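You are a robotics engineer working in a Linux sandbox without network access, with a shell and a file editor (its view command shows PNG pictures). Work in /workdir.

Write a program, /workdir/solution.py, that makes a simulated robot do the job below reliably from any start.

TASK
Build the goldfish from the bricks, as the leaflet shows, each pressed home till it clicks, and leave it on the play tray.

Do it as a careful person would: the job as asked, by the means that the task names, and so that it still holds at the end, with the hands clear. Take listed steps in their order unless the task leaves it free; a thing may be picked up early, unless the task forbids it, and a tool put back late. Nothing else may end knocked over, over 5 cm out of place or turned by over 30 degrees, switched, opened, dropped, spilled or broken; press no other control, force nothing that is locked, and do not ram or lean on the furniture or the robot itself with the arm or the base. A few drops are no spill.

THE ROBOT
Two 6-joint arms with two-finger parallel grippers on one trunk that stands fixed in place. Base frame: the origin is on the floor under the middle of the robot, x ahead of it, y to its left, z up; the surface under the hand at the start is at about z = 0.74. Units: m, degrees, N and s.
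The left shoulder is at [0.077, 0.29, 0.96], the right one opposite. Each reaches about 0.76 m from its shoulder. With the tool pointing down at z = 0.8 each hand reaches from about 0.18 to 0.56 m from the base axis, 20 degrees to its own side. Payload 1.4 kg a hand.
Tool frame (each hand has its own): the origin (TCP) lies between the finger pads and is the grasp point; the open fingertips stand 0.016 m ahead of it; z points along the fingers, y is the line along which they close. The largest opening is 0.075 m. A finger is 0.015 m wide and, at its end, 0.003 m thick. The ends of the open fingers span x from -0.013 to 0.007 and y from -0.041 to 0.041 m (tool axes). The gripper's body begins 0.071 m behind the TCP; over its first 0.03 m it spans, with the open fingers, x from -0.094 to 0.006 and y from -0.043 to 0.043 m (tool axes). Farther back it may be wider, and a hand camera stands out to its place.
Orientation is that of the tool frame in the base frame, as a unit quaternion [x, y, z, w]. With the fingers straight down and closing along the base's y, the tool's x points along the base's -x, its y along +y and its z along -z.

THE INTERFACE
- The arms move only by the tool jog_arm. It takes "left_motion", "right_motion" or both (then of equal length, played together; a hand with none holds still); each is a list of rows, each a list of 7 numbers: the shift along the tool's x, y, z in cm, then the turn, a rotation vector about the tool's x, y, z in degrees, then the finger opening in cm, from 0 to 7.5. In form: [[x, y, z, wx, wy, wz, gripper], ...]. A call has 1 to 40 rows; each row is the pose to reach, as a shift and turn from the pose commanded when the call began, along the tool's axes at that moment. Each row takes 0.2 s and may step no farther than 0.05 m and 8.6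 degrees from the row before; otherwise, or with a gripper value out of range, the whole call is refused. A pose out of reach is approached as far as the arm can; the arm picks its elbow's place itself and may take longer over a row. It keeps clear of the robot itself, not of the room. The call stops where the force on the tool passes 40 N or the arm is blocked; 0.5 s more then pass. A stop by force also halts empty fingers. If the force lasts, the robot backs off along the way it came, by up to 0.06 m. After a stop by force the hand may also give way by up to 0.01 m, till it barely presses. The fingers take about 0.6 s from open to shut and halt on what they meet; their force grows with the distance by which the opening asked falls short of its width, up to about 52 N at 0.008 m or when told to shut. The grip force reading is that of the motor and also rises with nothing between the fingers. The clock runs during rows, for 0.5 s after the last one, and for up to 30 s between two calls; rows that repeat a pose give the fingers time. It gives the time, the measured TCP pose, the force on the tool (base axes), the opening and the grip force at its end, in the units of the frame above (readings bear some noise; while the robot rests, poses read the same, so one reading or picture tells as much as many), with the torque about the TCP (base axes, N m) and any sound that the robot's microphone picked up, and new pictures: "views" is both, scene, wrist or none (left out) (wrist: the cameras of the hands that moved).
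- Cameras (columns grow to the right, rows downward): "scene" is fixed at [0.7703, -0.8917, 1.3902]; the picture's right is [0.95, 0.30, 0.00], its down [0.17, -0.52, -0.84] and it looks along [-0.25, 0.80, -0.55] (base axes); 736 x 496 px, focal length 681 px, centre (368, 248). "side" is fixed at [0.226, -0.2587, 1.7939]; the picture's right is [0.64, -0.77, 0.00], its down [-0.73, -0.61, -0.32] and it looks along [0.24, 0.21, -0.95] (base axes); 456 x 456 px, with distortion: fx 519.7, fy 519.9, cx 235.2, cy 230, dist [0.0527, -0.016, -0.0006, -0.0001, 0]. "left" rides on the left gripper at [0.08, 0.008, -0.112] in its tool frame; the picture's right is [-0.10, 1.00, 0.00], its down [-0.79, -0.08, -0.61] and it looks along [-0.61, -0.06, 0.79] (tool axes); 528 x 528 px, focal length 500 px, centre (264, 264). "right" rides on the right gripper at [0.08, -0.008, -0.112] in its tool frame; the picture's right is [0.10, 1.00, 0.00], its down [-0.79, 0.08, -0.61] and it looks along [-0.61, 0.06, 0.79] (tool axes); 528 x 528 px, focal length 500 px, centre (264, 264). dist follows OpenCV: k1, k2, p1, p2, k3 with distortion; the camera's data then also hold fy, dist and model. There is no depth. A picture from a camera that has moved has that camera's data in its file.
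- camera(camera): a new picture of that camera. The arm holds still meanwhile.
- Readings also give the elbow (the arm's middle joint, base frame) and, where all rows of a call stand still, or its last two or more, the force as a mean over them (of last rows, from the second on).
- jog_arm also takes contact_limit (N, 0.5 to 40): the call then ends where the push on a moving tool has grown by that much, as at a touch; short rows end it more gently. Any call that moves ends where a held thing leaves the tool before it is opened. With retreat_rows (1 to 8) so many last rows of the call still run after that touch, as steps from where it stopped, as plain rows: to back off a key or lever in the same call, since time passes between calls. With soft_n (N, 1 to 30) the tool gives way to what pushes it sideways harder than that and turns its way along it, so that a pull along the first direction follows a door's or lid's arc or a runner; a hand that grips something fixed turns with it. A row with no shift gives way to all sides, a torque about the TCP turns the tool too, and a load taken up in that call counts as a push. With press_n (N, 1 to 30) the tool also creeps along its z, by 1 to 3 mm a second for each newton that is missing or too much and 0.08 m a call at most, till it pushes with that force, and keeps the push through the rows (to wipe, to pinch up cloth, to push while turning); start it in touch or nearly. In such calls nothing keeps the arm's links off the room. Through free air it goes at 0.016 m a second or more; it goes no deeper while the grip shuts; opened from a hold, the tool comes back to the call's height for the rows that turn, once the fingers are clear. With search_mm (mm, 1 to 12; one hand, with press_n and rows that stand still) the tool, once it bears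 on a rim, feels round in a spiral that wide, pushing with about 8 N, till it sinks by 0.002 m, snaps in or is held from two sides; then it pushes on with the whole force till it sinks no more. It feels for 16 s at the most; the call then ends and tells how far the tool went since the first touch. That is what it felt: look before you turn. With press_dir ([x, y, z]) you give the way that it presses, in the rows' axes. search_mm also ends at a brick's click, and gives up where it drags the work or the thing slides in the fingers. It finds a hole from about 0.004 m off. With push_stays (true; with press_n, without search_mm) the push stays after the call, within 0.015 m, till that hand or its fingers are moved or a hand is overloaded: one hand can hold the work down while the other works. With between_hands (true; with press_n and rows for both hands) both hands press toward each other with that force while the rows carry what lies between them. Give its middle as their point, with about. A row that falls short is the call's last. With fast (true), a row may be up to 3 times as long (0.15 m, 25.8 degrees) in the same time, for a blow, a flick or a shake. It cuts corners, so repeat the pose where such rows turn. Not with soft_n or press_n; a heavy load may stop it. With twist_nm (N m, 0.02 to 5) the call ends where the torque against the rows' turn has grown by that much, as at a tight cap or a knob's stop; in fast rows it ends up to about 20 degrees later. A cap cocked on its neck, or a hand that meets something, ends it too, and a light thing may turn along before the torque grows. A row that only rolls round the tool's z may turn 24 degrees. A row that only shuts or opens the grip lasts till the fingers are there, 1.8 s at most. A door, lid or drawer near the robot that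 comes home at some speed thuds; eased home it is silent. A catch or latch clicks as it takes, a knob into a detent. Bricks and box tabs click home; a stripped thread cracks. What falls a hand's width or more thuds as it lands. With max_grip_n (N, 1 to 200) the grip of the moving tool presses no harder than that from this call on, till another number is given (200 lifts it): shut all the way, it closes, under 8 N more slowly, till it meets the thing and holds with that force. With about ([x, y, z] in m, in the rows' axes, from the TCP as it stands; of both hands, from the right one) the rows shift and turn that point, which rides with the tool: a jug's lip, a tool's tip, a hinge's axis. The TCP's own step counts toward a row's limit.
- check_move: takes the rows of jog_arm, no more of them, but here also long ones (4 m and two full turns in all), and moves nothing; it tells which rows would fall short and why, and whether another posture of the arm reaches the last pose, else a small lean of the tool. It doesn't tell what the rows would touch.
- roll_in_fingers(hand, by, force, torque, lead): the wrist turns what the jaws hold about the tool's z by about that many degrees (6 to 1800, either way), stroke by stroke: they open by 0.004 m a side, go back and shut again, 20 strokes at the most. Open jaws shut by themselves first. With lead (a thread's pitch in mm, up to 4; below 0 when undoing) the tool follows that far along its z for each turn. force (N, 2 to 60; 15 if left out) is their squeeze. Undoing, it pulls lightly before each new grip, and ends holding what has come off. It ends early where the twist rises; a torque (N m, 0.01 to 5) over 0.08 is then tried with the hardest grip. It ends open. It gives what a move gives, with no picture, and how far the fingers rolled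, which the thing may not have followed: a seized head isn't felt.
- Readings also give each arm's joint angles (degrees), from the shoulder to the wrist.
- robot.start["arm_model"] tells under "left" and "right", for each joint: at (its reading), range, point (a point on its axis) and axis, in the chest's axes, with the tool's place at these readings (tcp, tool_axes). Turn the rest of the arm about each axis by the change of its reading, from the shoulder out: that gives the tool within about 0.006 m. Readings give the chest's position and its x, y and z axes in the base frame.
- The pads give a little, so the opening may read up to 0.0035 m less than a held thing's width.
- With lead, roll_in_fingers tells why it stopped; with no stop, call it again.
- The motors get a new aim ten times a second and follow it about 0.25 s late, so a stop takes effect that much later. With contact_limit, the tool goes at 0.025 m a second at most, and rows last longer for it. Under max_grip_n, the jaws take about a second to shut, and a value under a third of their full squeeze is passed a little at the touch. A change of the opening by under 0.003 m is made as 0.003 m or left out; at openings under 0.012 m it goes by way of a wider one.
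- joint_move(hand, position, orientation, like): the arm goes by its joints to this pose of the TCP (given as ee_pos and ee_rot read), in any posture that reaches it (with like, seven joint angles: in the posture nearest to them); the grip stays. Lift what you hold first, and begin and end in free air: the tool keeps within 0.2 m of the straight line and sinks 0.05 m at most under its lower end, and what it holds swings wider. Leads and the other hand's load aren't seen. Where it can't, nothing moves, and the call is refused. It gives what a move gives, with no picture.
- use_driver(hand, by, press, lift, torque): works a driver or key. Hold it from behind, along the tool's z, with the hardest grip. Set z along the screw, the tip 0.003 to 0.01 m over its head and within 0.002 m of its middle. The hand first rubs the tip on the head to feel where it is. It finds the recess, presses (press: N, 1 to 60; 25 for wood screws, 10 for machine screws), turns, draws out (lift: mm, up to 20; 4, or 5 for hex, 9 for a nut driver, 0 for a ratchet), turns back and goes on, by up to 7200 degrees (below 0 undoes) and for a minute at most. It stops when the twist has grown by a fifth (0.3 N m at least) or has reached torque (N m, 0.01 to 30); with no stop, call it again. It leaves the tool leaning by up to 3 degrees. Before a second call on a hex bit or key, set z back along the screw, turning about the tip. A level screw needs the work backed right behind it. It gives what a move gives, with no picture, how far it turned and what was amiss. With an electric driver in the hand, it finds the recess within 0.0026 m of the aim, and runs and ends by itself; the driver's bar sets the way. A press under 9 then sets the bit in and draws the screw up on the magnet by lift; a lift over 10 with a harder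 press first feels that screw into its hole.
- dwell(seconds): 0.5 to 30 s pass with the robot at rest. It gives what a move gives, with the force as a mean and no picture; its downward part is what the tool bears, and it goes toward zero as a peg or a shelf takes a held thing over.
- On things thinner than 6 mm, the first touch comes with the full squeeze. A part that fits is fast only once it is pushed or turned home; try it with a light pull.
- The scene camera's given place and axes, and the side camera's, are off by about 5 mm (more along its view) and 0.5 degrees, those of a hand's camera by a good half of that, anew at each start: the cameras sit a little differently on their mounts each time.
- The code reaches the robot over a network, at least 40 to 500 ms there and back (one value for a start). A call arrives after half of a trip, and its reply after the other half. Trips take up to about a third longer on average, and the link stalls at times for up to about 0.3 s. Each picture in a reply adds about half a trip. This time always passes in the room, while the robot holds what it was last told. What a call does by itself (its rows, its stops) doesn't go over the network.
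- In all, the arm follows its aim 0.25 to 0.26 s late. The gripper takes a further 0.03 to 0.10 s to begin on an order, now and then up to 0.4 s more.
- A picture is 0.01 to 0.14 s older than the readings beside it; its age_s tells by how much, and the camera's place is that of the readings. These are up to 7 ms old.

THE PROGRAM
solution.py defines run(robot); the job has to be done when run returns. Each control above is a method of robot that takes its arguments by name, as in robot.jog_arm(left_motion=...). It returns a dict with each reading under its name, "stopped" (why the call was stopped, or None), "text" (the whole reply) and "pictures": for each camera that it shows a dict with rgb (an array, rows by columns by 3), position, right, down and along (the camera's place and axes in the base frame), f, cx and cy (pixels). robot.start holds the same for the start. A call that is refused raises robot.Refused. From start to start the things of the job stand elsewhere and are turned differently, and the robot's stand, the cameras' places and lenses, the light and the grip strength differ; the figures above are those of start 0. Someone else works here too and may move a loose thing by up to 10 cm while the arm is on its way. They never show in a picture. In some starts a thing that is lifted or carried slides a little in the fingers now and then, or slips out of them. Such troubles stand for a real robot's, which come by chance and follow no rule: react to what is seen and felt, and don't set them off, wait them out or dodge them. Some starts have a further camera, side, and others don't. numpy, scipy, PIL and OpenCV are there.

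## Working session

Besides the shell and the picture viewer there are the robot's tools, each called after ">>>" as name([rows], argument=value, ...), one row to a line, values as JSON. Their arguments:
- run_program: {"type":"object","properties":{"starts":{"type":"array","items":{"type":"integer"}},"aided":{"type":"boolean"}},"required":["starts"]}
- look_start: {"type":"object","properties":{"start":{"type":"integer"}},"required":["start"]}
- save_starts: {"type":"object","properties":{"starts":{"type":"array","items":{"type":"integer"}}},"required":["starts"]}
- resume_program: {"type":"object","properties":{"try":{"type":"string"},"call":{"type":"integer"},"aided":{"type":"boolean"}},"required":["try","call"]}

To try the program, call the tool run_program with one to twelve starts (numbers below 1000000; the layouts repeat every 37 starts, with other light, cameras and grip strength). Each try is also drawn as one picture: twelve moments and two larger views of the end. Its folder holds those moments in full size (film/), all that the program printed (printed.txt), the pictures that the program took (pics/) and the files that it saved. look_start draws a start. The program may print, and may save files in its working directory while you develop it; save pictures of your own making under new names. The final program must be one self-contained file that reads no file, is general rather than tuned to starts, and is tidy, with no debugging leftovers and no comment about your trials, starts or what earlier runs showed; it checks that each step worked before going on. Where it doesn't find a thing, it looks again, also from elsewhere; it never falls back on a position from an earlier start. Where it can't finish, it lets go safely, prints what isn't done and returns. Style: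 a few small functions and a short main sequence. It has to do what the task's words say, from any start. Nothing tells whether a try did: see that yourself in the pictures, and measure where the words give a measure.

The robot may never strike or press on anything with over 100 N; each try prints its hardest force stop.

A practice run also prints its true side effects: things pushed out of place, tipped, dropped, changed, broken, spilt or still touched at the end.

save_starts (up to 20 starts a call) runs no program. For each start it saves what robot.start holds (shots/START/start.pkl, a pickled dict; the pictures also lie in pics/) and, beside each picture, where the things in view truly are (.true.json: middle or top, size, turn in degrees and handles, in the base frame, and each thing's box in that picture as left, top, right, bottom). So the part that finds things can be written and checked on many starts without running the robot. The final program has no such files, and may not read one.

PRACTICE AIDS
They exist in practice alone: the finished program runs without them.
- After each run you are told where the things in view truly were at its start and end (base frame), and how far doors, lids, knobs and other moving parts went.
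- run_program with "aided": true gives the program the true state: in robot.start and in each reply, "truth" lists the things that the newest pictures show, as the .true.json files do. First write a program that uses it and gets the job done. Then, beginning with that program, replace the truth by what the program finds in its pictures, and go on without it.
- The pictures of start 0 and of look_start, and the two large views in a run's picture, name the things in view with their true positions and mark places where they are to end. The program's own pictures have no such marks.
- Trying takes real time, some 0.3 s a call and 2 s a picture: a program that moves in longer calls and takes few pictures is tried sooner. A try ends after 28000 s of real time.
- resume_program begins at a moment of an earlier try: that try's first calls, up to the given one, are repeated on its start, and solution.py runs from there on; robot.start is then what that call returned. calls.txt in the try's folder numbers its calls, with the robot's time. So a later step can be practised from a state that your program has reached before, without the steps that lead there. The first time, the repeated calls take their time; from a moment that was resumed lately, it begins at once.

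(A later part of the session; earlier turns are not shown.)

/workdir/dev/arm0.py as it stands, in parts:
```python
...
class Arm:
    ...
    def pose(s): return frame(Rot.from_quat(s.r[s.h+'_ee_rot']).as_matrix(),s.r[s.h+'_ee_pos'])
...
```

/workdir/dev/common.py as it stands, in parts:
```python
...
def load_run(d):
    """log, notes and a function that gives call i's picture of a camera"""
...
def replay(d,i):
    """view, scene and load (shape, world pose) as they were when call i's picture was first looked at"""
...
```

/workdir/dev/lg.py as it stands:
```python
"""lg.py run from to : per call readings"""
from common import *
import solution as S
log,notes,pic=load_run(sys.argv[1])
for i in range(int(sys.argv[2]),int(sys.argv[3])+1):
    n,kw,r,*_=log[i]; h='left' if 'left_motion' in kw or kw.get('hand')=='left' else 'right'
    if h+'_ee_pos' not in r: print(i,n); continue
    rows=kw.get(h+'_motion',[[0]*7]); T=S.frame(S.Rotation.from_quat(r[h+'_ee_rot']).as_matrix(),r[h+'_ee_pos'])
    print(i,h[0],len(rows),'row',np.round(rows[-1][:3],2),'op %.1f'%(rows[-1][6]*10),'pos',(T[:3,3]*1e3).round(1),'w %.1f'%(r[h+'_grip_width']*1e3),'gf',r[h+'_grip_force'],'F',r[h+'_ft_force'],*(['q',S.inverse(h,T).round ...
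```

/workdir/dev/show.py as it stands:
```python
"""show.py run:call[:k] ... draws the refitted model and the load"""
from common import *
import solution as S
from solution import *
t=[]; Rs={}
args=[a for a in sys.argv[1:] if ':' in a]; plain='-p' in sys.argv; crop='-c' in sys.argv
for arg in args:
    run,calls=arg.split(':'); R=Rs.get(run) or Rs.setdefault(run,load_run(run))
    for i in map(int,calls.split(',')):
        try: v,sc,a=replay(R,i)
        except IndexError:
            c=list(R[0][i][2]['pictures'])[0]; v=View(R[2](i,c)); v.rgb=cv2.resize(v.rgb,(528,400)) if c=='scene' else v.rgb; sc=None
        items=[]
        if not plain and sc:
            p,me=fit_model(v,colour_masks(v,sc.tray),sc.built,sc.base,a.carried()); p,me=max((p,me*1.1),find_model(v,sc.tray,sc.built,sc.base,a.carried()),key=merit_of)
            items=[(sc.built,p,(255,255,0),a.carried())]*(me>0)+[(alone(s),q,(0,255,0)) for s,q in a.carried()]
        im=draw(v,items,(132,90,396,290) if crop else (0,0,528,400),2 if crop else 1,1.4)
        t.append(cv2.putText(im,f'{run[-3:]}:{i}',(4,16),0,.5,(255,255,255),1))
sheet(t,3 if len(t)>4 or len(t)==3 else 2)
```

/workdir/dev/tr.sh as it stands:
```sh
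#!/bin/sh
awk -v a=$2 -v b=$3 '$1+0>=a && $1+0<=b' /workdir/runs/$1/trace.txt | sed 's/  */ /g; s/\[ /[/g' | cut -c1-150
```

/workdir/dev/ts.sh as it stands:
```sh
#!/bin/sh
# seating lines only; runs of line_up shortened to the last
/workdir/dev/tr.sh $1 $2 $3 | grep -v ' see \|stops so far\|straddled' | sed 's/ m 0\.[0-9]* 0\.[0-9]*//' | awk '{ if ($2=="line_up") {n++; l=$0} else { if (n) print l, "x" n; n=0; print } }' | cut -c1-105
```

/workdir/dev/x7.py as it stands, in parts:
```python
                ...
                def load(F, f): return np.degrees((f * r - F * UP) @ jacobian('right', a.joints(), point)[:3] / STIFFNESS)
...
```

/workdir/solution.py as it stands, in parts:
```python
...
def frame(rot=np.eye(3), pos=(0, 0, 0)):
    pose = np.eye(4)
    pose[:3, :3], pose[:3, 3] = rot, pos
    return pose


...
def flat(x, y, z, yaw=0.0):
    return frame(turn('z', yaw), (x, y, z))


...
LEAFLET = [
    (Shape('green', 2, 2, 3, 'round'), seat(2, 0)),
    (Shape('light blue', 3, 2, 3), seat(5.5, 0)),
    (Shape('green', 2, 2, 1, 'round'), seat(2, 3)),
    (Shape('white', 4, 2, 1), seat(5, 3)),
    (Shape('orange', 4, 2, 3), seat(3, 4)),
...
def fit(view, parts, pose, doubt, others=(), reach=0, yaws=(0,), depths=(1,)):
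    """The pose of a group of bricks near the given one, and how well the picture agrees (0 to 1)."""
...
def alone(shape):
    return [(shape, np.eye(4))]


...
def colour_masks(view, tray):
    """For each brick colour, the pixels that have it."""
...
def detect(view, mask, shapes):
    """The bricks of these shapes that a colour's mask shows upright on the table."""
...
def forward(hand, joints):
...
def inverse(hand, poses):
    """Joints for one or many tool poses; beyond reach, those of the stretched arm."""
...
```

```bash
cd /workdir/dev && cat common.py; cat > e56.py <<'E'
from common import *
from solution import *
import solution as S, json
R=load_run('019_start522')
for i in (8,9,10,11,12):
    v,sc,a=replay(R,i)
    m=colour_masks(v,sc.tray)
    for b in detect(v,m['white'],[LEAFLET[3][0],LEAFLET[12][0]]): print(i,b.shape.name,(b.pose[:3,3]*1000).round(1),round(b.score,2))
v,sc,a=replay(R,83)
for b in sc.loose: print(b.shape.name,(b.pose[:3,3]*1000).round(1),round(b.score,2))
m=colour_masks(v,sc.tray)
for c in m:
  for b in detect(v,m[c],[s for s,_ in LEAFLET if s.colour==c]): print(83,b.shape.name,(b.pose[:3,3]*1000).round(1),round(b.score,2))
b=[b for b in sc.loose if b.shape is LEAFLET[3][0]][0]
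for dx in (-16,0,16):
    p,me=fit(v,alone(b.shape),b.pose@flat(dx/1000,0,0),[0.01, 0.01, 0.005, 0.03, 0.03, 0.15],reach=20,yaws=(-4,0,4)); print(dx,(p[:3,3]*1000).round(1),me)
E
python e56.py; python - <<'E'
import json
for t in json.load(open('/workdir/shots/%d/pics/000_scene.true.json'%(522%37))) if 1 else []:
    print(t)
E
```

```text
import sys; sys.path.insert(0,'/workdir/dev')
import pickle, json, glob, os, time, cv2, numpy as np
np.set_printoptions(precision=2, suppress=True, linewidth=190)
NAMES={'blue base plate':'blue 6x10 plate','light blue two-by-three brick':'light blue 2x3 brick','green round brick':'green 2x2 round brick','white two-by-four building plate':'white 2x4 plate','green round plate':'green 2x2 round plate','orange two-by-four brick':'orange 2x4 brick','orange two-by-three brick':'orange 2x3 brick','yellow two-by-four building plate':'yellow 2x4 plate','orange two-by-three building plate':'orange 2x3 plate','orange two-by-four building plate':'orange 2x4 plate','orange two-by-two brick':'orange 2x2 brick','orange two-by-two sloped brick':'orange 2x2 sloped brick','red two-by-two sloped brick':'red 2x2 sloped brick','white one-by-two brick':'white 1x2 brick','black round brick':'black 1x1 round brick'}
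def start(s): return pickle.load(open(f'/workdir/shots/{s}/start.pkl','rb'))
def truth(s):
    T={}
    for f in glob.glob(f'/workdir/shots/{s}/pics/*.true.json'):
        for t in json.load(open(f))['things']: T[NAMES.get(t['name'],t['name'])]=t
    return T
SHOTS=sorted(int(d) for d in os.listdir('/workdir/shots'))
def sheet(tiles,n,path='/workdir/dev/v.png'):
    tiles=list(tiles); tiles+=[tiles[0]*0]*(-len(tiles)%n)
    cv2.imwrite(path,np.vstack([np.hstack(tiles[i:i+n]) for i in range(0,len(tiles),n)])[...,::-1])
def load_run(d):
    """log, notes and a function that gives call i's picture of a camera"""
    d=glob.glob(f'/workdir/runs/{d}')[0]
    log,notes=pickle.load(open(d+'/log.pkl','rb')); index={}
    for f in sorted(glob.glob(d+'/pics/*.json')):
        j=json.load(open(f))
        if 'position' in j: index[(f.split('_')[-1][:-5],tuple(j['position']),j.get('age_s'))]=f[:-5]+'.png'
    def pic(i,c):
        p=dict(log[i][2]['pictures'][c]); p['rgb']=cv2.imread(index[(c,tuple(p['position']),p.get('age_s'))])[...,::-1]; return p
    return log,notes,pic
def replay(d,i):
    """view, scene and load (shape, world pose) as they were when call i's picture was first looked at"""
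    import solution as S
    log,notes,pic=load_run(d) if isinstance(d,str) else d
    st=[n for n in notes if n[0]==i and n[1]=='view'][0][2]; h=st['hand']; A=st['arms'][h]
    class R: start=log[i][2]
    arms=[S.Arm(R,x) for x in S.HANDS]
    for a in arms: B=st['arms'][a.hand]; a.error,a.mount,a.offset=B['error'],B['mount'],B.get('offset',a.offset)
    a=arms[S.HANDS.index(h)]; a.reply={**log[i][2],'pictures':{h:pic(i,h)}}
    sc=S.Scene(arms,st['tray'],st['base']); sc.loose=[S.Brick(S.LEAFLET[k][0],p,s) for k,p,s in st['loose']]; sc.merit=st.get('merit',.6)
    sc.built=S.alone(S.BASE)+(S.LEAFLET[:st['built']-1] if isinstance(st['built'],int) else [(S.LEAFLET[k][0],p) for k,p in st['built']])
    a.load=A['load'] and S.Brick(S.LEAFLET[A['load'][0]][0],*A['load'][1:])
    return a.view(),sc,a
def draw(v,items,box=None,k=2,gain=1):
    """items: (parts, pose, colour[, others])"""
    import solution as S
    x0,y0,x1,y1=box or (0,0,528,400)
    im=cv2.resize(np.uint8(255*(v.rgb[y0:y1,x0:x1]/255)**(1/gain)),None,fx=k,fy=k,interpolation=cv2.INTER_CUBIC)
    for parts,pose,col,*o in items:
        e=S.visible_edges(v,parts,pose,*o)
        for p in ((v.show(S.apply(pose,e[:,:3]))-(x0,y0)+.5)*k-.5).round().astype(int):
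            if 0<=p[0]<im.shape[1] and 0<=p[1]<im.shape[0]: im[p[1],p[0]]=col
    return im
8 white 1x2 brick [ 859.5 -124.1  751.9] 0.53
9 white 1x2 brick [412.6 -27.7 749.9] 0.59
9 white 1x2 brick [437.9  -8.9 736. ] 0.55
12 white 2x4 plate [472.5 261.8 745.4] 0.93
12 white 1x2 brick [405.3 290.4 739.5] 0.83
orange 2x3 brick [ 548.4 -216.2  744. ] 1.05
black 1x1 round brick [404.1 224.6 744. ] 1.03
orange 2x2 sloped brick [ 544.6 -149.1  744. ] 1.02
orange 2x2 sloped brick [542.  186.5 744. ] 1.0
orange 2x2 brick [ 423.5 -214.6  744. ] 0.98
red 2x2 sloped brick [478.2 185.3 744. ] 0.96
orange 2x3 plate [603.3 101.3 744. ] 0.95
black 1x1 round brick [409.3 179.6 744. ] 0.95
white 2x4 plate [472.5 261.8 744. ] 0.93
red 2x3 sloped brick [603.9 176.9 744. ] 0.89
yellow 2x4 plate [ 483.7 -230.   744. ] 0.89
orange 2x4 plate [600.3 268.3 744. ] 0.83
white 1x2 brick [405.3 290.4 744. ] 0.83
orange 2x4 brick [534.3 266.4 744. ] 0.72
83 red 2x2 sloped brick [479.8 167.2 747.5] 1.03
-16 [476.6 245.8 747. ] 0.5960051004645204
0 [475.5 261.8 746.6] 0.42136167254868073
16 [474.4 277.8 746.4] 0.3131641114506922
time_s
things
```

```bash
cd /workdir && dev/ts.sh 019_start501 190 203; dev/ts.sh 019_start501 248 345
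```

```text
191 load [0.03 0.24 0.21 0.45 -0.52 0.31] 0.59
191 held [2. 0.14 -0.71 0.4 -0.54 0.21] 0.59 0.0304
192 level right [2.17 -1.77 -2.19] [-4.15 0.34 -1.63] [458.4 -68.7 744. 72.9 0. ]
192 finish [-2.24 1.5 27.69 27.65 0.54 0.2 ] d -0.72 F -1.3
193 come_ne [4.1 0.44 13.22 13.18 0.04 0.2 ] d -0.72 F 0.5
193 attempt aim 0.0 0.0 away [0.78 0.62 0. ] side 1 q [35. 60. 48. 67. 3. -40.]
194 line_up [4.76 -0.16 14.73 14.64 0.01 0.44] d -0.72 F 0.8 x1
195 draw_in [1.29 -0.25 4.48 4.42 -0.14 0.36] d -0.72 F 3.2
196 draw_in [1.44 -0.14 4.29 4.22 -0.11 0.47] d -0.42 F 5.3
197 draw_in [1.59 -0.02 4.1 3.96 -0.04 0.79] d -0.13 F 6.2
198 draw_in [1.48 -0.05 4.12 4. -0.31 0.69] d -0.19 F 4.7
199 draw_in [1. -0. 4.12 3.99 -0.49 0.74] d -0.19 F 5.4
200 TROUBLE in play the right arm was stopped: stopped in row 5 (right hand): the force on the tool passe
200 press_h [0.45 0.25 -0.62 -0.64 -0.15 0.07] d -0.19 F 0.9
203 checked 0.61 0.05 0
203 DONE 9 unclicked 0 merit 0.64 clock 505.4 real 905
203 STEP 10 orange 2x2 sloped brick
203 take orange 2x2 sloped brick right yaw -180 tilt 2 tip [0. 0. 7.21] at [493.7 -225.4 744. -109.4 0. ]
248 checked 0.57 0.23 0
248 DONE 11 unclicked 0 merit 0.59 clock 596.1 real 1090
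248 STEP 12 red 2x2 sloped brick
248 take red 2x2 sloped brick left yaw -90 tilt 30 tip [0. 0. 4.2] at [557.4 100.9 744. 68.3 0. ]
255 load [7.46 -0.99 0.42 -0.05 0.79 0.64] 0.56
255 held [0.13 -0.1 -0.78 1.04 -0.93 0.64] 0.56 0.0308
255 put_down [392.6 -195.5 744. 43.2 0. ]
256 load [0.01 0.28 0.06 0.4 -0.1 -0.38] 0.59
260 take red 2x2 sloped brick right yaw 0 tilt 2 tip [0. 0. 7.21] at [394.5 -188.2 744. 43.4 0. ]
265 load [-0.05 0.13 0.06 -0.05 0.04 -0.04] 0.64
265 held [2.55 0.02 -0.41 -0.05 -0.66 -0.5 ] 0.64 0.0308
266 level right [2.13 -2.21 -2.18] [-4.15 0.34 -1.43] [452.9 -68.9 744. 73.4 0. ]
266 load [-1.41 0.06 1.85 0.41 0.18 0.43] 0.61
266 finish [3.79 -2.2 39.87 39.71 0.18 0.6 ] d -1.12 F -0.3
267 come_ne [-5.05 -3.1 12.8 12.79 -0.21 0.18] d -1.12 F 1.3
267 attempt aim 0.0 0.0 away [-0.71 -0.71 -0. ] side -1 q [28. 43. 78. 60. -1. -47.]
269 line_up [-2.73 -0.01 12.32 12.07 -0.08 0.94] d -1.12 F 0.4 x2
270 draw_in [-2.46 0.07 4.85 4.62 -0.11 0.86] d -1.12 F 4.8
271 draw_in [-1.78 0.22 4.5 4.27 -0.21 0.85] d -0.74 F 4.0
272 draw_in [0.43 0.17 4.01 3.74 -0.03 1.05] d -0.41 F 2.7
273 draw_in [0.46 0.14 4. 3.74 -0. 1.03] d -0.41 F 2.5
274 draw_in [0.11 0.09 3.36 3.11 -0.05 1.04] d -0.41 F 4.7
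275 heard: click
275 press_h [0.14 0.21 0.03 -0.18 0.01 0.74] d -0.41 F 18.5
278 checked 0.59 0.06 0
278 DONE 12 unclicked 0 merit 0.58 clock 674.7 real 1237
278 STEP 13 white 1x2 brick
278 take white 1x2 brick left yaw -90 tilt 2 tip [-0. -2. 7.21] at [521.8 221.5 744. 68.5 0. ]
284 load [4.91 0.24 -0.42 0.49 0.15 1.13] 0.61
284 held [0.06 0.78 2.67 1.32 -0.27 0.99] 0.61 0.0308
285 level left [1.69 0.23 3.49] [4.15 -0.34 -2.26] [454.8 -73.7 744. 71.7 0. ]
285 finish [-6.26 7.86 25.93 25.89 1.57 0.88] d 0.12 F -0.9
286 come_ne [-4.32 5.82 6.33 6.31 -0.33 0.46] d 0.12 F -1.1
286 attempt aim 0.0 0.0 away [-0.31 0.95 0. ] side -1 q [-37. 68. 33. 80. 2. -103.]
287 load [0.27 0.05 -0.07 0.49 -0.77 1.05] 0.55
295 line_up [-1.07 1.39 3.57 3.44 0.45 6.08] d 0.12 F 1.0 x9
296 back_of [-2.59 2.7 5.98 5.82 0.69 6.01] d 0.12 F -0.8
297 come_ne [-3.86 9.73 4.09 4.03 -0.13 0.5 ] d 0.12 F 2.3
297 attempt aim 0.0 0.0 away [-0.31 0.95 -0. ] side -1 q [-36. 67. 36. 77. 3. -103.]
306 line_up [-3.49 1.61 3.64 3.65 -0.01 6.22] d 0.12 F 1.1 x9
307 back_of [-4.54 2.32 9.04 9.01 0.02 6.15] d 0.12 F -0.8
308 come_ne [-3.97 9.76 4.13 4.1 -0.06 0.33] d 0.12 F 2.8
308 attempt aim 0.0 0.0 away [-0.31 0.95 0. ] side -1 q [-36. 66. 37. 76. 3. -103.]
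317 line_up [-3.71 1.97 3.62 3.65 -1. 5.74] d 0.12 F 2.1 x9
318 back_of [-4.42 2.41 9.32 9.3 -1.04 5.68] d 0.12 F -0.4
319 come_ne [-3.84 10.19 4.18 4.13 -0.12 0.56] d 0.12 F -0.7
319 attempt aim 0.3 0.0 away [-0.31 0.95 0. ] side -1 q [-36. 66. 37. 77. 3. -103.]
328 line_up [-4.03 1.64 4.56 4.55 -1.17 5.35] d 0.12 F 0.5 x9
329 back_of [-6.22 3.96 6.87 6.87 -1.12 5.03] d 0.12 F 0.0
330 come_ne [-3.95 11.34 3.88 3.85 -0.02 0.5 ] d 0.12 F -0.1
330 attempt aim -0.3 0.0 away [-0.31 0.95 0. ] side -1 q [-36. 66. 38. 76. 3. -103.]
339 line_up [-2.69 0.87 4.33 4.35 -1.08 8.06] d 0.12 F 0.3 x9
340 back_of [-4.03 2.45 5.73 5.71 -1.03 7.85] d 0.12 F -0.8
341 come_ne [-3.08 10.84 4.17 4.13 -0.01 0.55] d 0.12 F 0.9
341 attempt aim 0.0 0.0 away [-0.31 0.95 0. ] side -1 q [-36. 66. 37. 76. 3. -103.]
```

```bash
cd /workdir && dev/tr.sh 019_start501 285 300; grep -n " take\|attempt aim 0.6\|plate \[\|TROUBLE" runs/019_start501/trace.txt | awk -F: '$2+0>370' | cut -c1-150; cd dev; python lg.py 019_start501 285 300 -q; python lg.py 019_start501 199 201 -q; python show.py 019_start501:285,286,288,295,296,297
```

```text
285 level left [1.69 0.23 3.49] [4.15 -0.34 -2.26] [454.8 -73.7 744. 71.7 0. ]
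285 finish [-6.26 7.86 25.93 25.89 1.57 0.88] d 0.12 m 0.63 0.61 F -0.9
286 come_ne [-4.32 5.82 6.33 6.31 -0.33 0.46] d 0.12 m 0.61 0.6 F -1.1
286 attempt aim 0.0 0.0 away [-0.31 0.95 0. ] side -1 q [-37. 68. 33. 80. 2. -103.]
287 load [0.27 0.05 -0.07 0.49 -0.77 1.05] 0.55
287 line_up [-4.72 1.86 4.62 4.44 0.37 1.92] d 0.12 m 0.54 0.61 F 1.5
288 line_up [-4.7 2.84 3.78 3.61 0.42 2.02] d 0.12 m 0.55 0.61 F 2.2
289 line_up [-3.84 2.4 3.84 3.68 0.34 2.26] d 0.12 m 0.56 0.61 F 0.0
290 line_up [-3.72 4.2 4.08 3.93 0.49 2.96] d 0.12 m 0.55 0.59 F 4.0
291 line_up [-3.09 1.36 3.83 3.68 0.65 3.97] d 0.12 m 0.54 0.59 F 2.1
292 line_up [-2.61 2.48 3.9 3.77 0.51 4.26] d 0.12 m 0.53 0.59 F 0.7
293 line_up [-2.18 2.77 3.59 3.46 0.74 4.87] d 0.12 m 0.51 0.6 F -0.1
294 line_up [-1.49 2.18 3.34 3.21 0.76 5.5 ] d 0.12 m 0.51 0.6 F 0.8
295 line_up [-1.07 1.39 3.57 3.44 0.45 6.08] d 0.12 m 0.51 0.6 F 1.0
296 back_of [-2.59 2.7 5.98 5.82 0.69 6.01] d 0.12 m 0.49 0.6 F -0.8
297 come_ne [-3.86 9.73 4.09 4.03 -0.13 0.5 ] d 0.12 m 0.54 0.6 F 2.3
297 attempt aim 0.0 0.0 away [-0.31 0.95 -0. ] side -1 q [-36. 67. 36. 77. 3. -103.]
298 line_up [-3.27 1.29 6.09 5.99 -0.46 2.38] d 0.12 m 0.55 0.61 F 0.8
299 line_up [-3.78 2.25 3.8 3.72 -0.37 2.47] d 0.12 m 0.55 0.61 F 3.7
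300 line_up [-3.87 1.49 4.97 4.9 -0.33 3.11] d 0.12 m 0.54 0.6 F 0.5
442:376 TROUBLE in add_brick the white 1x2 brick didn't go onto its studs
449:382 plate [460.4 -71.3 744.   71.3   0. ]
451:382  take white 1x2 brick left yaw -90 tilt -12 tip [-0.   -2.    8.25] at [479.9  72.4 744.  179.5   0. ]
554:472   attempt aim 0.6 0.0 away [-0.22  0.98  0.  ] side -1 q [-31.  62.  48.  68. -12. -99.]
582:497 TROUBLE in add_brick the white 1x2 brick didn't go onto its studs
589:503 plate [461.8 -71.5 744.   71.3   0. ]
591:503  take white 1x2 brick left yaw -90 tilt -12 tip [-0.   -2.    8.25] at [479.6  70.8 744.  151.6   0. ]
684:585   attempt aim 0.6 0.0 away [-0.21  0.98  0.  ] side -1 q [-31.  59.  53.  65. -12. -99.]
700:599 TROUBLE in add_brick the white 1x2 brick didn't go onto its studs
707:605 plate [463.8 -69.5 744.   71.7   0. ]
709:605  take white 1x2 brick left yaw -90 tilt -12 tip [-0.   -2.   12.25] at [479.8  74.1 744.  163.4   0. ]
803:692   attempt aim 0.6 0.0 away [-0.2   0.98  0.01] side -1 q [-31.  59.  53.  65. -12. -99.]
828:716 TROUBLE in add_brick the white 1x2 brick didn't go onto its studs
835:723 plate [465.2 -65.  744.   71.5   0. ]
837:723  take white 1x2 brick left yaw -90 tilt -5 tip [-0.   -2.    7.52] at [478.1  72.4 744.  149.9   0. ]
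920:796   attempt aim 0.6 0.0 away [-0.23  0.97 -0.  ] side -1 q [ -32.   62.   47.   70.   -4. -100.]
932:807   attempt aim 0.6 0.0 away [-0.23  0.97  0.  ] side -1 q [ -32.   61.   47.   69.   -4. -100.]
948:821 TROUBLE in add_brick the white 1x2 brick didn't go onto its studs
955:827 plate [466.8 -61.5 744.   71.    0. ]
957:827  take white 1x2 brick left yaw -90 tilt -5 tip [0.   0.   7.52] at [479.   72.8 744.  120.3   0. ]
1044:903   attempt aim 0.6 0.0 away [-0.25  0.97  0.  ] side -1 q [ -32.   61.   48.   70.   -4. -101.]
1069:927 TROUBLE in add_brick the white 1x2 brick didn't go onto its studs
285 l 23 row [ -5.51 -25.74  -5.34] op 0.0 pos [458.4 -39.1 850.5] w 30.8 gf 50.1 F [-1.5, 0.1, -0.9] q [ -36.5   67.9   28.2   84.9    2.3 -105.3] P
286 l 10 row [ 0.54 -0.17  1.97] op 0.0 pos [458.5 -42.7 830.9] w 30.8 gf 49.9 F [-1.1, 2.2, -1.1] q [ -36.6   67.9   32.8   79.9    1.7 -103.5] P
287 l 5 row [0.   0.19 0.68] op 0.0 pos [457.5 -43.9 829.1] w 30.8 gf 49.9 F [-0.8, 0.5, 1.5] q [ -36.4   67.6   34.    78.9    0.6 -103.2] P
288 l 5 row [-0.18  0.01  0.43] op 0.0 pos [458.3 -42.9 828. ] w 30.8 gf 50.1 F [2.5, -1.5, 2.2] q [ -36.2   67.2   35.2   78.     0.4 -103.1] P
289 l 5 row [-0.01 -0.02  0.02] op 0.0 pos [458.6 -43.4 827.8] w 30.8 gf 50.2 F [-0.9, -0.2, 0.0] q [ -36.1   66.9   35.9   77.4    0.  -103. ] P
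290 l 5 row [ 0.03 -0.07 -0.04] op 0.0 pos [459.7 -42.6 828. ] w 30.8 gf 50.1 F [3.9, -1.8, 4.0] q [ -35.7   66.3   37.1   76.4   -0.8 -102.8] P
291 l 5 row [ 0.02 -0.02  0.01] op 0.0 pos [459.2 -44.2 828. ] w 30.8 gf 50.2 F [0.9, -1.3, 2.1] q [ -35.5   66.1   37.7   75.8   -1.9 -102.7] P
292 l 5 row [-0.05 -0.11 -0.1 ] op 0.0 pos [460.3 -43.5 828.1] w 30.8 gf 49.8 F [0.2, 0.0, 0.7] q [ -35.3   66.2   37.6   75.7   -2.2 -102.3] P
293 l 5 row [ 0.01 -0.06 -0.09] op 0.0 pos [460.6 -43.5 827.9] w 30.8 gf 49.7 F [0.6, -0.4, -0.1] q [ -35.1   65.9   38.3   75.1   -2.7 -102.3] P
294 l 5 row [ 0.04 -0.04 -0.08] op 0.0 pos [461.1 -43.9 827.6] w 30.8 gf 49.3 F [-1.4, 0.5, 0.8] q [ -34.9   65.4   39.5   74.    -3.2 -102.1] P
295 l 5 row [-0.03 -0.08  0.  ] op 0.0 pos [461.2 -44.4 827.9] w 30.8 gf 50.0 F [3.2, -1.9, 1.0] q [ -34.8   65.4   39.6   73.8   -3.8 -101.7] P
296 l 3 row [-0.33 -0.1  -1.  ] op 0.0 pos [460.9 -42.  830.4] w 30.8 gf 49.2 F [-2.5, 1.9, -0.8] q [ -34.6   65.4   38.8   75.    -3.7 -101.7] P
297 l 5 row [-0.03  0.32  0.88] op 0.0 pos [461.4 -39.9 828.2] w 30.8 gf 50.3 F [-1.7, 2.5, 2.3] q [ -36.4   66.7   35.7   77.5    2.6 -102.6] P
298 l 5 row [ 0.65  0.1  -0.02] op 0.0 pos [458.2 -45.1 830.1] w 30.8 gf 50.0 F [-1.5, 0.0, 0.8] q [ -36.2   66.3   36.5   76.8   -0.2 -102.4] P
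299 l 5 row [-0.13 -0.07  0.03] op 0.0 pos [458.8 -43.6 828.2] w 30.8 gf 50.1 F [1.2, 0.4, 3.7] q [ -36.    65.6   38.3   75.5   -0.4 -102.3] P
300 l 5 row [-0.07 -0.03 -0.03] op 0.0 pos [458.4 -43.7 829.1] w 30.8 gf 50.4 F [-0.4, -0.4, 0.5] q [ -35.8   64.9   39.7   74.6   -0.9 -102.2] P
199 r 5 row [0.33 0.26 0.03] op 0.0 pos [468.8 -42.5 818.9] w 30.4 gf 49.8 F [2.0, 0.8, 5.4] q [ 34.7  58.2  53.9  62.6   2.6 -40.2] P
200 r 5 row [0.48 0.67 5.  ] op 0.0 pos [470.3 -41.4 814.8] w 30.4 gf 50.3 F [3.7, 2.3, 0.9] q [ 34.6  59.4  52.6  63.    2.9 -40.4] heard: click P
201 r 2 row [0. 0. 0.] op 0.0 pos [470.3 -41.3 814.8] w 30.4 gf 49.8 F [2.2, 1.7, 1.7] q [ 34.6  59.4  52.5  63.    2.9 -40.4] 
```

View /workdir/dev/v.png

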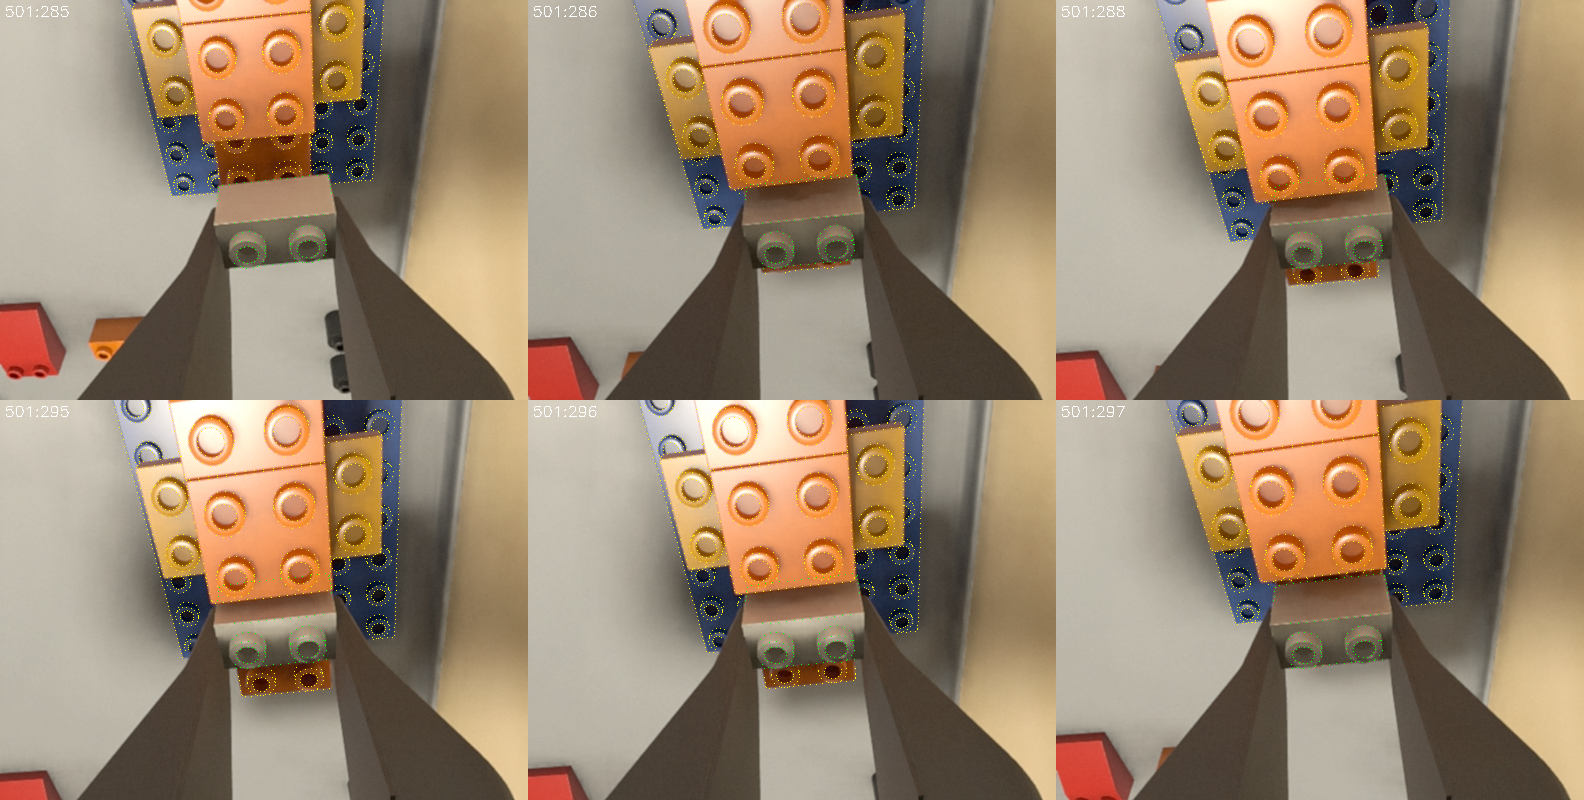

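```bash
cd /workdir/dev && cat tap.py; cat > e57.py <<'E'
"""reading - command at each view"""
from common import *
from solution import *
log,notes,pic=load_run(sys.argv[1]); hand=sys.argv[2]
for i,tag,st in notes:
    if tag=='view' and st and st['hand']==hand and int(sys.argv[3])<=i<=int(sys.argv[4]):
        r=log[i][2]
        p=frame(Rotation.from_quat(r[hand+'_ee_rot']).as_matrix(),r[hand+'_ee_pos']); q=inverse(hand,p); c=st['arms'][hand]['command']
        print(i,q.round(),(q-c).round(1),((p-forward(hand,c))[:3,3]*1000).round(1),np.array(r[hand+'_ft_force']))
E
python e57.py 019_start501 left 0 300 | awk 'NR%1==0' | cut -c1-150 | tail -70
```

```text
import pickle, time, traceback
class Tap:
    """dev only: records every call"""
    def __init__(s, robot):
        s._r, s.start, s.Refused, s.t0 = robot, robot.start, robot.Refused, time.time()
        s.log = [('start', {}, s.slim(robot.start), 0, 0)]; s.notes = []
    def slim(s, r):
        return {**r, 'pictures': {k: {a: b for a, b in p.items() if a != 'rgb'} for k, p in (r.get('pictures') or {}).items()}}
    def __getattr__(s, name):
        def call(**kw):
            t = time.time(); r = getattr(s._r, name)(**kw); s.log.append((name, kw, s.slim(r), t - s.t0, time.time() - t)); return r
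        return call
    def note(s, *a): s.notes.append((len(s.log) - 1,) + a)
    def save(s):
        pickle.dump((s.log, s.notes), open('log.pkl', 'wb'))
        print('real time', round(time.time() - s.t0), 'in calls', round(sum(l[4] for l in s.log)), 'calls', len(s.log), 'pictures', sum(len(l[2]['pictures']) for l in s.log), 'clock', s.log[-1][2].get('clock'))
np.set_printoptions(precision=2, suppress=True, linewidth=170)
def mm(T): 
    e = untwist(T); return np.r_[e[:3] * 1000, np.degrees(e[3:])]
def extra(r): return [l for l in r['text'].split('\n') if not l.startswith(('left_', 'right_', 'chest', 'clock', 'left joints', 'right joints'))], r['stopped']
5 [-48.  42.  65.  65.  13. -59.] [ 0.2 -0.8  0.6  0.2 -0.7  0.4] [-1.8  2.   3.2] [-1.7  3.6 -0.8]
64 [-21.  78.  23.  81.   4.  88.] [ 0.1 -0.2  1.5 -1.  -0.4 -0.5] [-1.7  0.1 -5.3] [ 3.  -1.4 -1.5]
65 [-22.  78.  29.  74.   4.  88.] [ 0.2 -0.8 -0.3  1.3  0.4  0.3] [-0.1  3.3  8.7] [2.9 0.4 3.1]
66 [-22.  81.  25.  75.   4.  88.] [ 0.1 -2.2  3.5 -1.5 -0.2 -0. ] [-0.6  0.2  3.9] [ 1.7 -1.7  3.3]
67 [-22.  79.  27.  74.   4.  88.] [-0.  -1.2  0.5 -0.1  0.7 -0.2] [2.8 0.8 8.6] [-2.4  1.1  0.8]
69 [-22.  79.  22.  80.   4.  88.] [ 0.1  0.7  1.1 -0.7 -0.1 -0. ] [ -2.8   1.5 -10.7] [-0.9  0.2 -1.7]
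70 [ -36.   67.   41.   71.   -6. -106.] [ 0.2  0.8  0.2 -0.1  0.4  0.2] [-0.2  3.9 -8.8] [ 2.5 -1.3 -0.7]
71 [ -40.   72.   22.   85.   -5. -109.] [ 0.2 -0.7  0.5 -0.5 -0.4  0.5] [ 2.2 -0.6  5.1] [-2.1  1.6  1. ]
72 [ -36.   67.   41.   70.   -6. -104.] [-0.2  1.1 -0.1  0.3  0.4 -0.4] [ -3.4   1.6 -10.2] [ 7.6 -5.6 -0.7]
73 [ -36.   67.   43.   67.   -6. -104.] [-0.2 -0.5 -0.5  0.3 -0.1 -0.4] [ 0.6 -3.4  6.7] [ 0.7 -0.8  0.5]
74 [ -36.   67.   44.   67.   -8. -104.] [-0.  -0.1  0.2 -0.1  0.4  0. ] [ 0.4  0.8 -0.4] [0.4 0.  0.8]
75 [ -36.   68.   44.   66.   -7. -104.] [-0.1 -2.1 -1.2  0.3 -1.  -0. ] [ 6.6 -9.2 25.2] [-1.7  1.3  4.7]
76 [ -36.   68.   42.   68.   -7. -104.] [-0.  -1.7 -0.2  1.  -1.4  0.3] [-1.  -4.2 17.6] [ 0.5 -1.1  6.6]
77 [ -36.   70.   40.   69.   -7. -104.] [-0.1 -1.4 -0.3  1.2 -1.5  0.3] [-2.6 -4.1 14.8] [ 4.1 -2.3  6.5]
78 [ -36.   69.   43.   67.   -6. -104.] [-0.1 -8.5 -3.8 -2.3 -8.5  0.2] [ 36.  -57.6  93.3] [-2.4  2.1 22.6]
81 [ -36.   68.   35.   75.   -7. -104.] [ 0.   1.   0.3 -0.6 -0.   0. ] [-0.4  0.6 -9.6] [ 6.2 -5.5 -0.3]
82 [-13.  62.  52.  35.  -5.   6.] [-0.2  1.4 -0.7  0.5 -0.5 -0.3] [-2.8 -2.9 -9.8] [ 7.6 -2.7 -1.2]
83 [-13.  64.  56.  28.  -5.   6.] [ 0.2 -1.4  0.   0.2 -0.1  0.4] [ 3.9  1.2 12.8] [ 0.9 -1.3  1.6]
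84 [-14.  65.  57.  27.  -5.   5.] [ 0.2 -1.  -0.2  0.3 -0.5  0.3] [ 3.5 -0.  10.6] [0.6 0.7 1.7]
86 [-14.  63.  55.  32.  -5.   5.] [ 0.1  1.5  0.9 -0.3 -0.1  0. ] [ -7.4   2.1 -19.9] [-1.4  0.2 -1.4]
87 [-54.  63.  52.  33.  -3.  -4.] [ 0.2 -0.9 -0.4  0.6 -0.5  0.1] [ 1.9 -1.3 10.5] [ 0.5 -0.6  1.1]
90 [-54.  64.  51.  34.  -3.  -4.] [ 0.1  1.4  0.2 -0.3  0.1 -0. ] [ -1.3   3.3 -14.6] [-0.9  1.7 -1.5]
150 [-13.  70.  42.  25.  -7.   5.] [ 0.3 -1.7  1.4 -0.2  0.3 -0.2] [0.1 3.8 9.2] [-4.4  2.   1. ]
151 [-14.  72.  49.  17.  -6.   4.] [ 0.2 -1.4  0.6  0.  -0.4  0.1] [ 2.3  0.6 11.7] [-3.6 -0.1  1.9]
152 [-15.  73.  47.  18.  -6.   4.] [ 0.2 -1.  -0.6  1.1 -0.5  0.1] [ 2.5  0.5 12.3] [-4.5  1.6  2.8]
154 [-14.  71.  45.  22.  -6.   4.] [ 0.1  1.6 -0.2  0.1 -0.   0.1] [ -3.6   2.3 -16.1] [ 0.6 -0.6 -0.8]
155 [-59.  61.  61.  20.  22. -32.] [ 0.1 -0.9 -0.6  1.1 -0.3  0.1] [ 0.6 -1.5 10.1] [-0.1 -0.4  0.8]
158 [-58.  61.  60.  20.  21. -32.] [-0.   1.4  0.2 -0.3  0.   0.1] [ -1.9   3.  -14.9] [-0.3  0.4 -1.5]
177 [-30.  73.  37.  27.   3.  -6.] [ 0.1 -0.8 -0.   0.5 -0.4  0.3] [0.5 0.4 7.3] [-4.4  2.6  0.2]
178 [-31.  76.  39.  22.   4.  -7.] [ 0.2 -1.1 -0.3  0.5 -0.5  0.4] [ 3.3 -0.6 12.4] [ 1.3 -0.3  0.5]
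179 [-31.  77.  38.  23.   4.  -7.] [ 0.2 -1.3 -0.1  0.4 -0.5  0.2] [ 3.9 -0.5 14.3] [-0.3 -0.1  0.8]
180 [-31.  76.  39.  21.   4.  -7.] [ 0.  -1.4  0.1  0.2  0.1 -0.2] [ 3.6 -1.4 14.4] [1.1 0.5 1.5]
182 [-31.  75.  38.  26.   4.  -7.] [ 0.   1.6  1.1 -0.7 -0.   0.1] [ -5.6   3.8 -23.7] [-0.4 -0.2 -2.6]
183 [-59.  60.  63.  19.  23. -33.] [ 0.1 -1.2  0.2  0.2 -0.6  0.1] [ 0.8 -1.7 10.5] [-0.7  0.2  0.3]
186 [-59.  61.  62.  19.  23. -33.] [ 0.   1.1  0.9 -1.  -0.1  0.1] [ -2.    3.5 -15. ] [-1.1  0.7 -1.2]
250 [-21.  47.  83.  20.  -4.   3.] [ 0.7 -0.   0.8  0.1  0.4  1. ] [-1.6  9.4 -4.5] [-3.3  1.5  0.4]
251 [-22.  52.  83.  13.  -3.   2.] [ 0.2 -0.5 -0.9  0.1 -0.9  0.5] [ 6.5 -2.7  9.3] [-1.1 -0.9  7.1]
252 [-21.  51.  85.  12.  -2.   2.] [ 0.1 -0.7 -0.3 -0.3 -0.2  0.6] [ 5.6 -1.2  8.4] [-2.6 -0.8  5. ]
253 [-22.  51.  84.  13.  -2.   2.] [ 0.6 -0.6 -0.9  0.8  0.   1.3] [7.3 4.3 9. ] [-0.9  1.3  5.7]
255 [-21.  50.  84.  17.  -2.   2.] [ 0.2  2.3  0.8 -0.5  0.   0.3] [ -8.    5.2 -23.8] [-0.7 -0.3 -2.5]
256 [-56.  62.  58.  29.   1.  -6.] [ 0.3 -0.5  0.9 -0.4 -0.1  0.7] [1.6 2.6 0.4] [-0.1 -0.1  0.2]
260 [-56.  61.  59.  30.   1.  -5.] [ 0.1  1.7  1.8 -1.6  0.1  0.1] [ -3.5   6.7 -24.8] [-0.6  0.6 -1.7]
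280 [-10.  60.  53.  64.  -2.  15.] [ 0.6  0.1 -0.   0.4  0.5  0.2] [-0.6  6.2 -0.7] [-4.2  0.7  1.4]
281 [-12.  63.  58.  57.  -1.  14.] [ 0.6  0.2 -1.2  0.6  0.2  0.9] [4.6 5.3 2.7] [-0.7  0.1  1.4]
282 [-12.  63.  57.  57.  -2.  13.] [ 0.6 -0.  -0.8  0.2  1.1  0.9] [5.5 7.9 3.2] [-0.5  1.1  2.2]
284 [-12.  63.  54.  62.  -1.  14.] [ 0.2  2.7 -0.3 -0.2  0.1  0.1] [ -5.1   2.9 -20.2] [-0.6 -0.2 -1.9]
285 [ -36.   68.   28.   85.    2. -105.] [ 0.6  0.2  1.5 -1.1  0.   0.7] [ 2.2  4.9 -8.7] [-1.5  0.1 -0.9]
285 [ -36.   68.   28.   85.    2. -105.] [ 0.6  0.2  1.5 -1.1  0.   0.7] [ 2.2  4.9 -8.7] [-1.5  0.1 -0.9]
286 [ -37.   68.   33.   80.    2. -103.] [ 0.5  0.5  0.9 -0.6  0.7  0.2] [ 2.3  6.2 -8.5] [-1.1  2.2 -1.1]
287 [ -36.   68.   34.   79.    1. -103.] [ 0.2 -0.3  1.2 -1.   1.2  0.3] [ 3.   4.2 -3.5] [-0.8  0.5  1.5]
288 [ -36.   67.   35.   78.    0. -103.] [ 0.2 -0.7  1.2 -0.9  1.   0.1] [ 3.2  3.5 -0.2] [ 2.5 -1.5  2.2]
289 [ -36.   67.   36.   77.    0. -103.] [ 0.1 -0.4  0.7 -0.6  1.3  0.1] [ 3.3  3.  -0.2] [-0.9 -0.2  0. ]
290 [ -36.   66.   37.   76.   -1. -103.] [ 0.4 -0.6  1.2 -0.9  0.7  0.2] [ 3.9  4.3 -0.4] [ 3.9 -1.8  4. ]
291 [ -36.   66.   38.   76.   -2. -103.] [ 0.2 -0.4  0.6 -0.6  1.   0.2] [ 3.3  3.  -0.3] [ 0.9 -1.3  2.1]
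292 [ -35.   66.   38.   76.   -2. -102.] [ 0.2  0.1 -0.  -0.1  1.   0.4] [ 3.2  3.7 -1.2] [0.2 0.  0.7]
293 [ -35.   66.   38.   75.   -3. -102.] [ 0.2 -0.2  0.7 -0.6  1.1  0. ] [ 2.9  3.9 -2.2] [ 0.6 -0.4 -0.1]
294 [ -35.   65.   40.   74.   -3. -102.] [ 0.2 -0.4  1.2 -1.1  1.3  0.1] [ 3.2  4.  -3.3] [-1.4  0.5  0.8]
295 [ -35.   65.   40.   74.   -4. -102.] [ 0.1  0.2  0.1 -0.2  1.1  0.4] [ 2.4  3.6 -3. ] [ 3.2 -1.9  1. ]
296 [ -35.   65.   39.   75.   -4. -102.] [ 0.2  0.1  2.1 -1.7  0.1  0. ] [ -0.4   2.5 -10.1] [-2.5  1.9 -0.8]
297 [ -36.   67.   36.   77.    3. -103.] [ 0.6 -0.3  1.4 -1.3 -0.2  0.8] [ 3.1  3.6 -3.5] [-1.7  2.5  2.3]
298 [ -36.   66.   37.   77.   -0. -102.] [ 0.2 -0.4  0.8 -0.7  1.1  0.2] [ 3.5  4.  -1.4] [-1.5  0.   0.8]
299 [ -36.   66.   38.   75.   -0. -102.] [ 0.2 -0.7  1.8 -1.3  1.2  0.1] [ 2.9  4.7 -3. ] [1.2 0.4 3.7]
300 [ -36.   65.   40.   75.   -1. -102.] [ 0.2 -0.5  1.3 -0.9  1.1  0.1] [ 2.   4.  -2.4] [-0.4 -0.4  0.5]
```

```bash
cd /workdir && grep -n "pop\|tamped\|DONE\|checked" runs/019_start505/trace.txt | tail -32 | cut -c1-120; dev/ts.sh 019_start505 369 505 | tail -60
```

```text
216:183 DONE 7 unclicked 0 merit 0.62 clock 522.9 real 995
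242:204   checked 0.6 0.14 0
243:204 DONE 8 unclicked 0 merit 0.53 clock 582.5 real 1129
274:231   checked 0.64 0.11 0
275:231 DONE 9 unclicked 0 merit 0.6 clock 665.1 real 1282
304:257   checked 0.66 0.17 0
305:257 DONE 10 unclicked 0 merit 0.62 clock 747.5 real 1405
326:274   checked 0.69 0.05 0
327:274 DONE 11 unclicked 0 merit 0.62 clock 794.4 real 1495
361:304   checked 0.62 0.12 0
362:304 DONE 12 unclicked 0 merit 0.61 clock 885.6 real 1633
388:325   checked 0.68 0.2 0
389:325 DONE 13 unclicked 0 merit 0.58 clock 945.1 real 1756
417:347   checked 0.57 0.25 0
418:347 DONE 14 unclicked 0 merit 0.59 clock 1019.7 real 1884
438:369   checked 0.58 0.34 0
439:369 DONE 15 unclicked 0 merit 0.57 clock 1076.2 real 1999
472:401   checked 0.63 0.07 1
474:406     heard: pop
475:408  tamped [5.5 3. ] 101 True unclicked 2
476:408   checked 0.6 0.35 2
478:418  tamped [7.5 2.5] 82 True unclicked 2
480:428  tamped [7.5 3.5] 82 True unclicked 2
482:438  tamped [6.5 3. ] 82 True unclicked 2
483:438 DONE 16 unclicked 2 merit 0.58 clock 1280.9 real 2402
515:466   checked 0.68 0.32 3
518:475  tamped [6.5 3. ] 101 True unclicked 2
519:475   checked 0.66 0.18 2
522:485  tamped [5.5 3. ] 101 True unclicked 1
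524:493  tamped [0.5 3. ] 82 True unclicked 1
526:503  tamped [2. 3.] 73 True unclicked 1
527:503 DONE 17 unclicked 1 merit 0.58 clock 1443.5 real 2693
369 checked 0.58 0.34 0
369 DONE 15 unclicked 0 merit 0.57 clock 1076.2 real 1999
369 STEP 16 red 2x3 sloped brick
369 take red 2x3 sloped brick left yaw 0 tilt 36 tip [0. 0. 10.53] at [597.5 80.1 744. -77.9 0. ]
375 load [0.53 -0.63 0.54 -0.14 -0.28 -0.29] 0.62
375 held [-0.84 -0.23 -0.07 -0.09 1.17 -0.3 ] 0.62 0.0306
375 put_down [443.8 13.9 744. -47. 0. ]
376 load [0.09 0.31 0.53 0.63 -1.29 0.77] 0.57
379 take red 2x3 sloped brick right yaw -180 tilt 2 tip [0. 0. 7.21] at [443.7 15.3 744. -47. 0. ]
385 load [-0.23 -0.22 0.48 0.49 -0.18 -0.18] 0.55
385 held [0.91 0.07 -0.53 0.15 -2.06 -0.09] 0.55 0.0307
387 level right [-0.17 -2.77 -1.64] [-0.23 -1.5 2.02] [484.2 -125.1 744. -77. 0. ]
387 finish [1.12 2.14 17.09 17.03 0.29 0.23] d -0.27 F 0.9
388 come_ne [-4.06 -0.6 8.5 8.42 -0.01 0.5 ] d -0.27 F 0.8
388 attempt aim 0.0 0.0 away [0. 0. 0.] side -1 q [20. 49. 65. 70. -4. 95.]
391 line_up [-4.61 -0.14 9.52 9.41 -0.12 0.31] d -0.27 F 0.3 x3
392 draw_in [-1.28 -0.07 5.01 4.86 -0.14 0.47] d -0.27 F 3.3
393 draw_in [-1.23 -0.35 4.56 4.43 -0.14 0.38] d 0.25 F 3.1
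394 draw_in [0.55 -0.58 4.15 3.97 -0.16 0.62] d 0.77 F 2.0
395 draw_in [0.34 -0.55 3.94 3.77 -0.06 0.55] d 0.77 F 4.3
396 draw_in [-0.14 -0.03 2.72 2.56 -0.02 0.56] d 0.77 F 3.1
397 press_h [-0.21 -0.31 -0.28 -0.39 -0.22 0.34] d 0.77 F 20.7
398 press_h [-0.2 -0.33 -0.37 -0.48 -0.18 0.32] d 0.77 F 26.9
401 checked 0.63 0.07 1
406 heard: pop
408 tamped [5.5 3. ] 101 True unclicked 2
408 checked 0.6 0.35 2
418 tamped [7.5 2.5] 82 True unclicked 2
428 tamped [7.5 3.5] 82 True unclicked 2
438 tamped [6.5 3. ] 82 True unclicked 2
438 DONE 16 unclicked 2 merit 0.58 clock 1280.9 real 2402
438 STEP 17 orange 2x2 sloped brick
438 take orange 2x2 sloped brick right yaw -270 tilt 23 tip [0. 0. 3.54] at [594.8 -249.3 744. -79.9 0. ]
443 load [0.94 0.44 0.19 0.35 0.49 0.3 ] 0.64
443 held [0.09 2.13 0.13 -0.1 -0.36 0.37] 0.64 0.0307
443 put_down [550.1 -261.1 744. -77. 0. ]
444 load [-0.02 0.1 -0.03 0.08 0.07 0.15] 0.59
447 take orange 2x2 sloped brick right yaw 0 tilt 9 tip [0. 0. 7.94] at [549.6 -261.2 744. -77.8 0. ]
452 load [-0.81 -0.15 0.67 -0.69 0.24 -0.81] 0.68
452 held [-1.26 -0.48 3.26 -0.93 -1.38 -0.66] 0.68 0.0307
453 level right [-0.04 -2.82 -1.65] [-0.23 -1.5 2.05] [482.9 -122.3 744. -76.9 0. ]
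453 finish [-0.67 1.8 31.95 31.89 -0.19 0.35] d 0.05 F -0.8
454 come_ne [-3.65 -2.11 10.76 10.72 0.12 0.21] d 0.05 F 0.7
454 attempt aim 0.0 0.0 away [-0.05 -1. 0. ] side -1 q [16. 47. 68. 68. -8. 91.]
460 line_up [-4.18 0.02 8.93 8.76 0.11 0.92] d 0.05 F -1.4 x6
461 draw_in [-0.12 0.41 4.1 3.86 0.09 1.31] d 0.05 F 2.8
462 press_h [-0.04 0.29 1.12 1. -0.13 0.59] d 0.05 F 17.5
463 press_h [-0.06 0.26 1. 0.94 -0.11 0.3 ] d 0.05 F 23.3
466 checked 0.68 0.32 3
471 heard: click
475 tamped [6.5 3. ] 101 True unclicked 2
475 checked 0.66 0.18 2
479 heard: click
485 tamped [5.5 3. ] 101 True unclicked 1
493 tamped [0.5 3. ] 82 True unclicked 1
503 tamped [2. 3.] 73 True unclicked 1
503 DONE 17 unclicked 1 merit 0.58 clock 1443.5 real 2693
```

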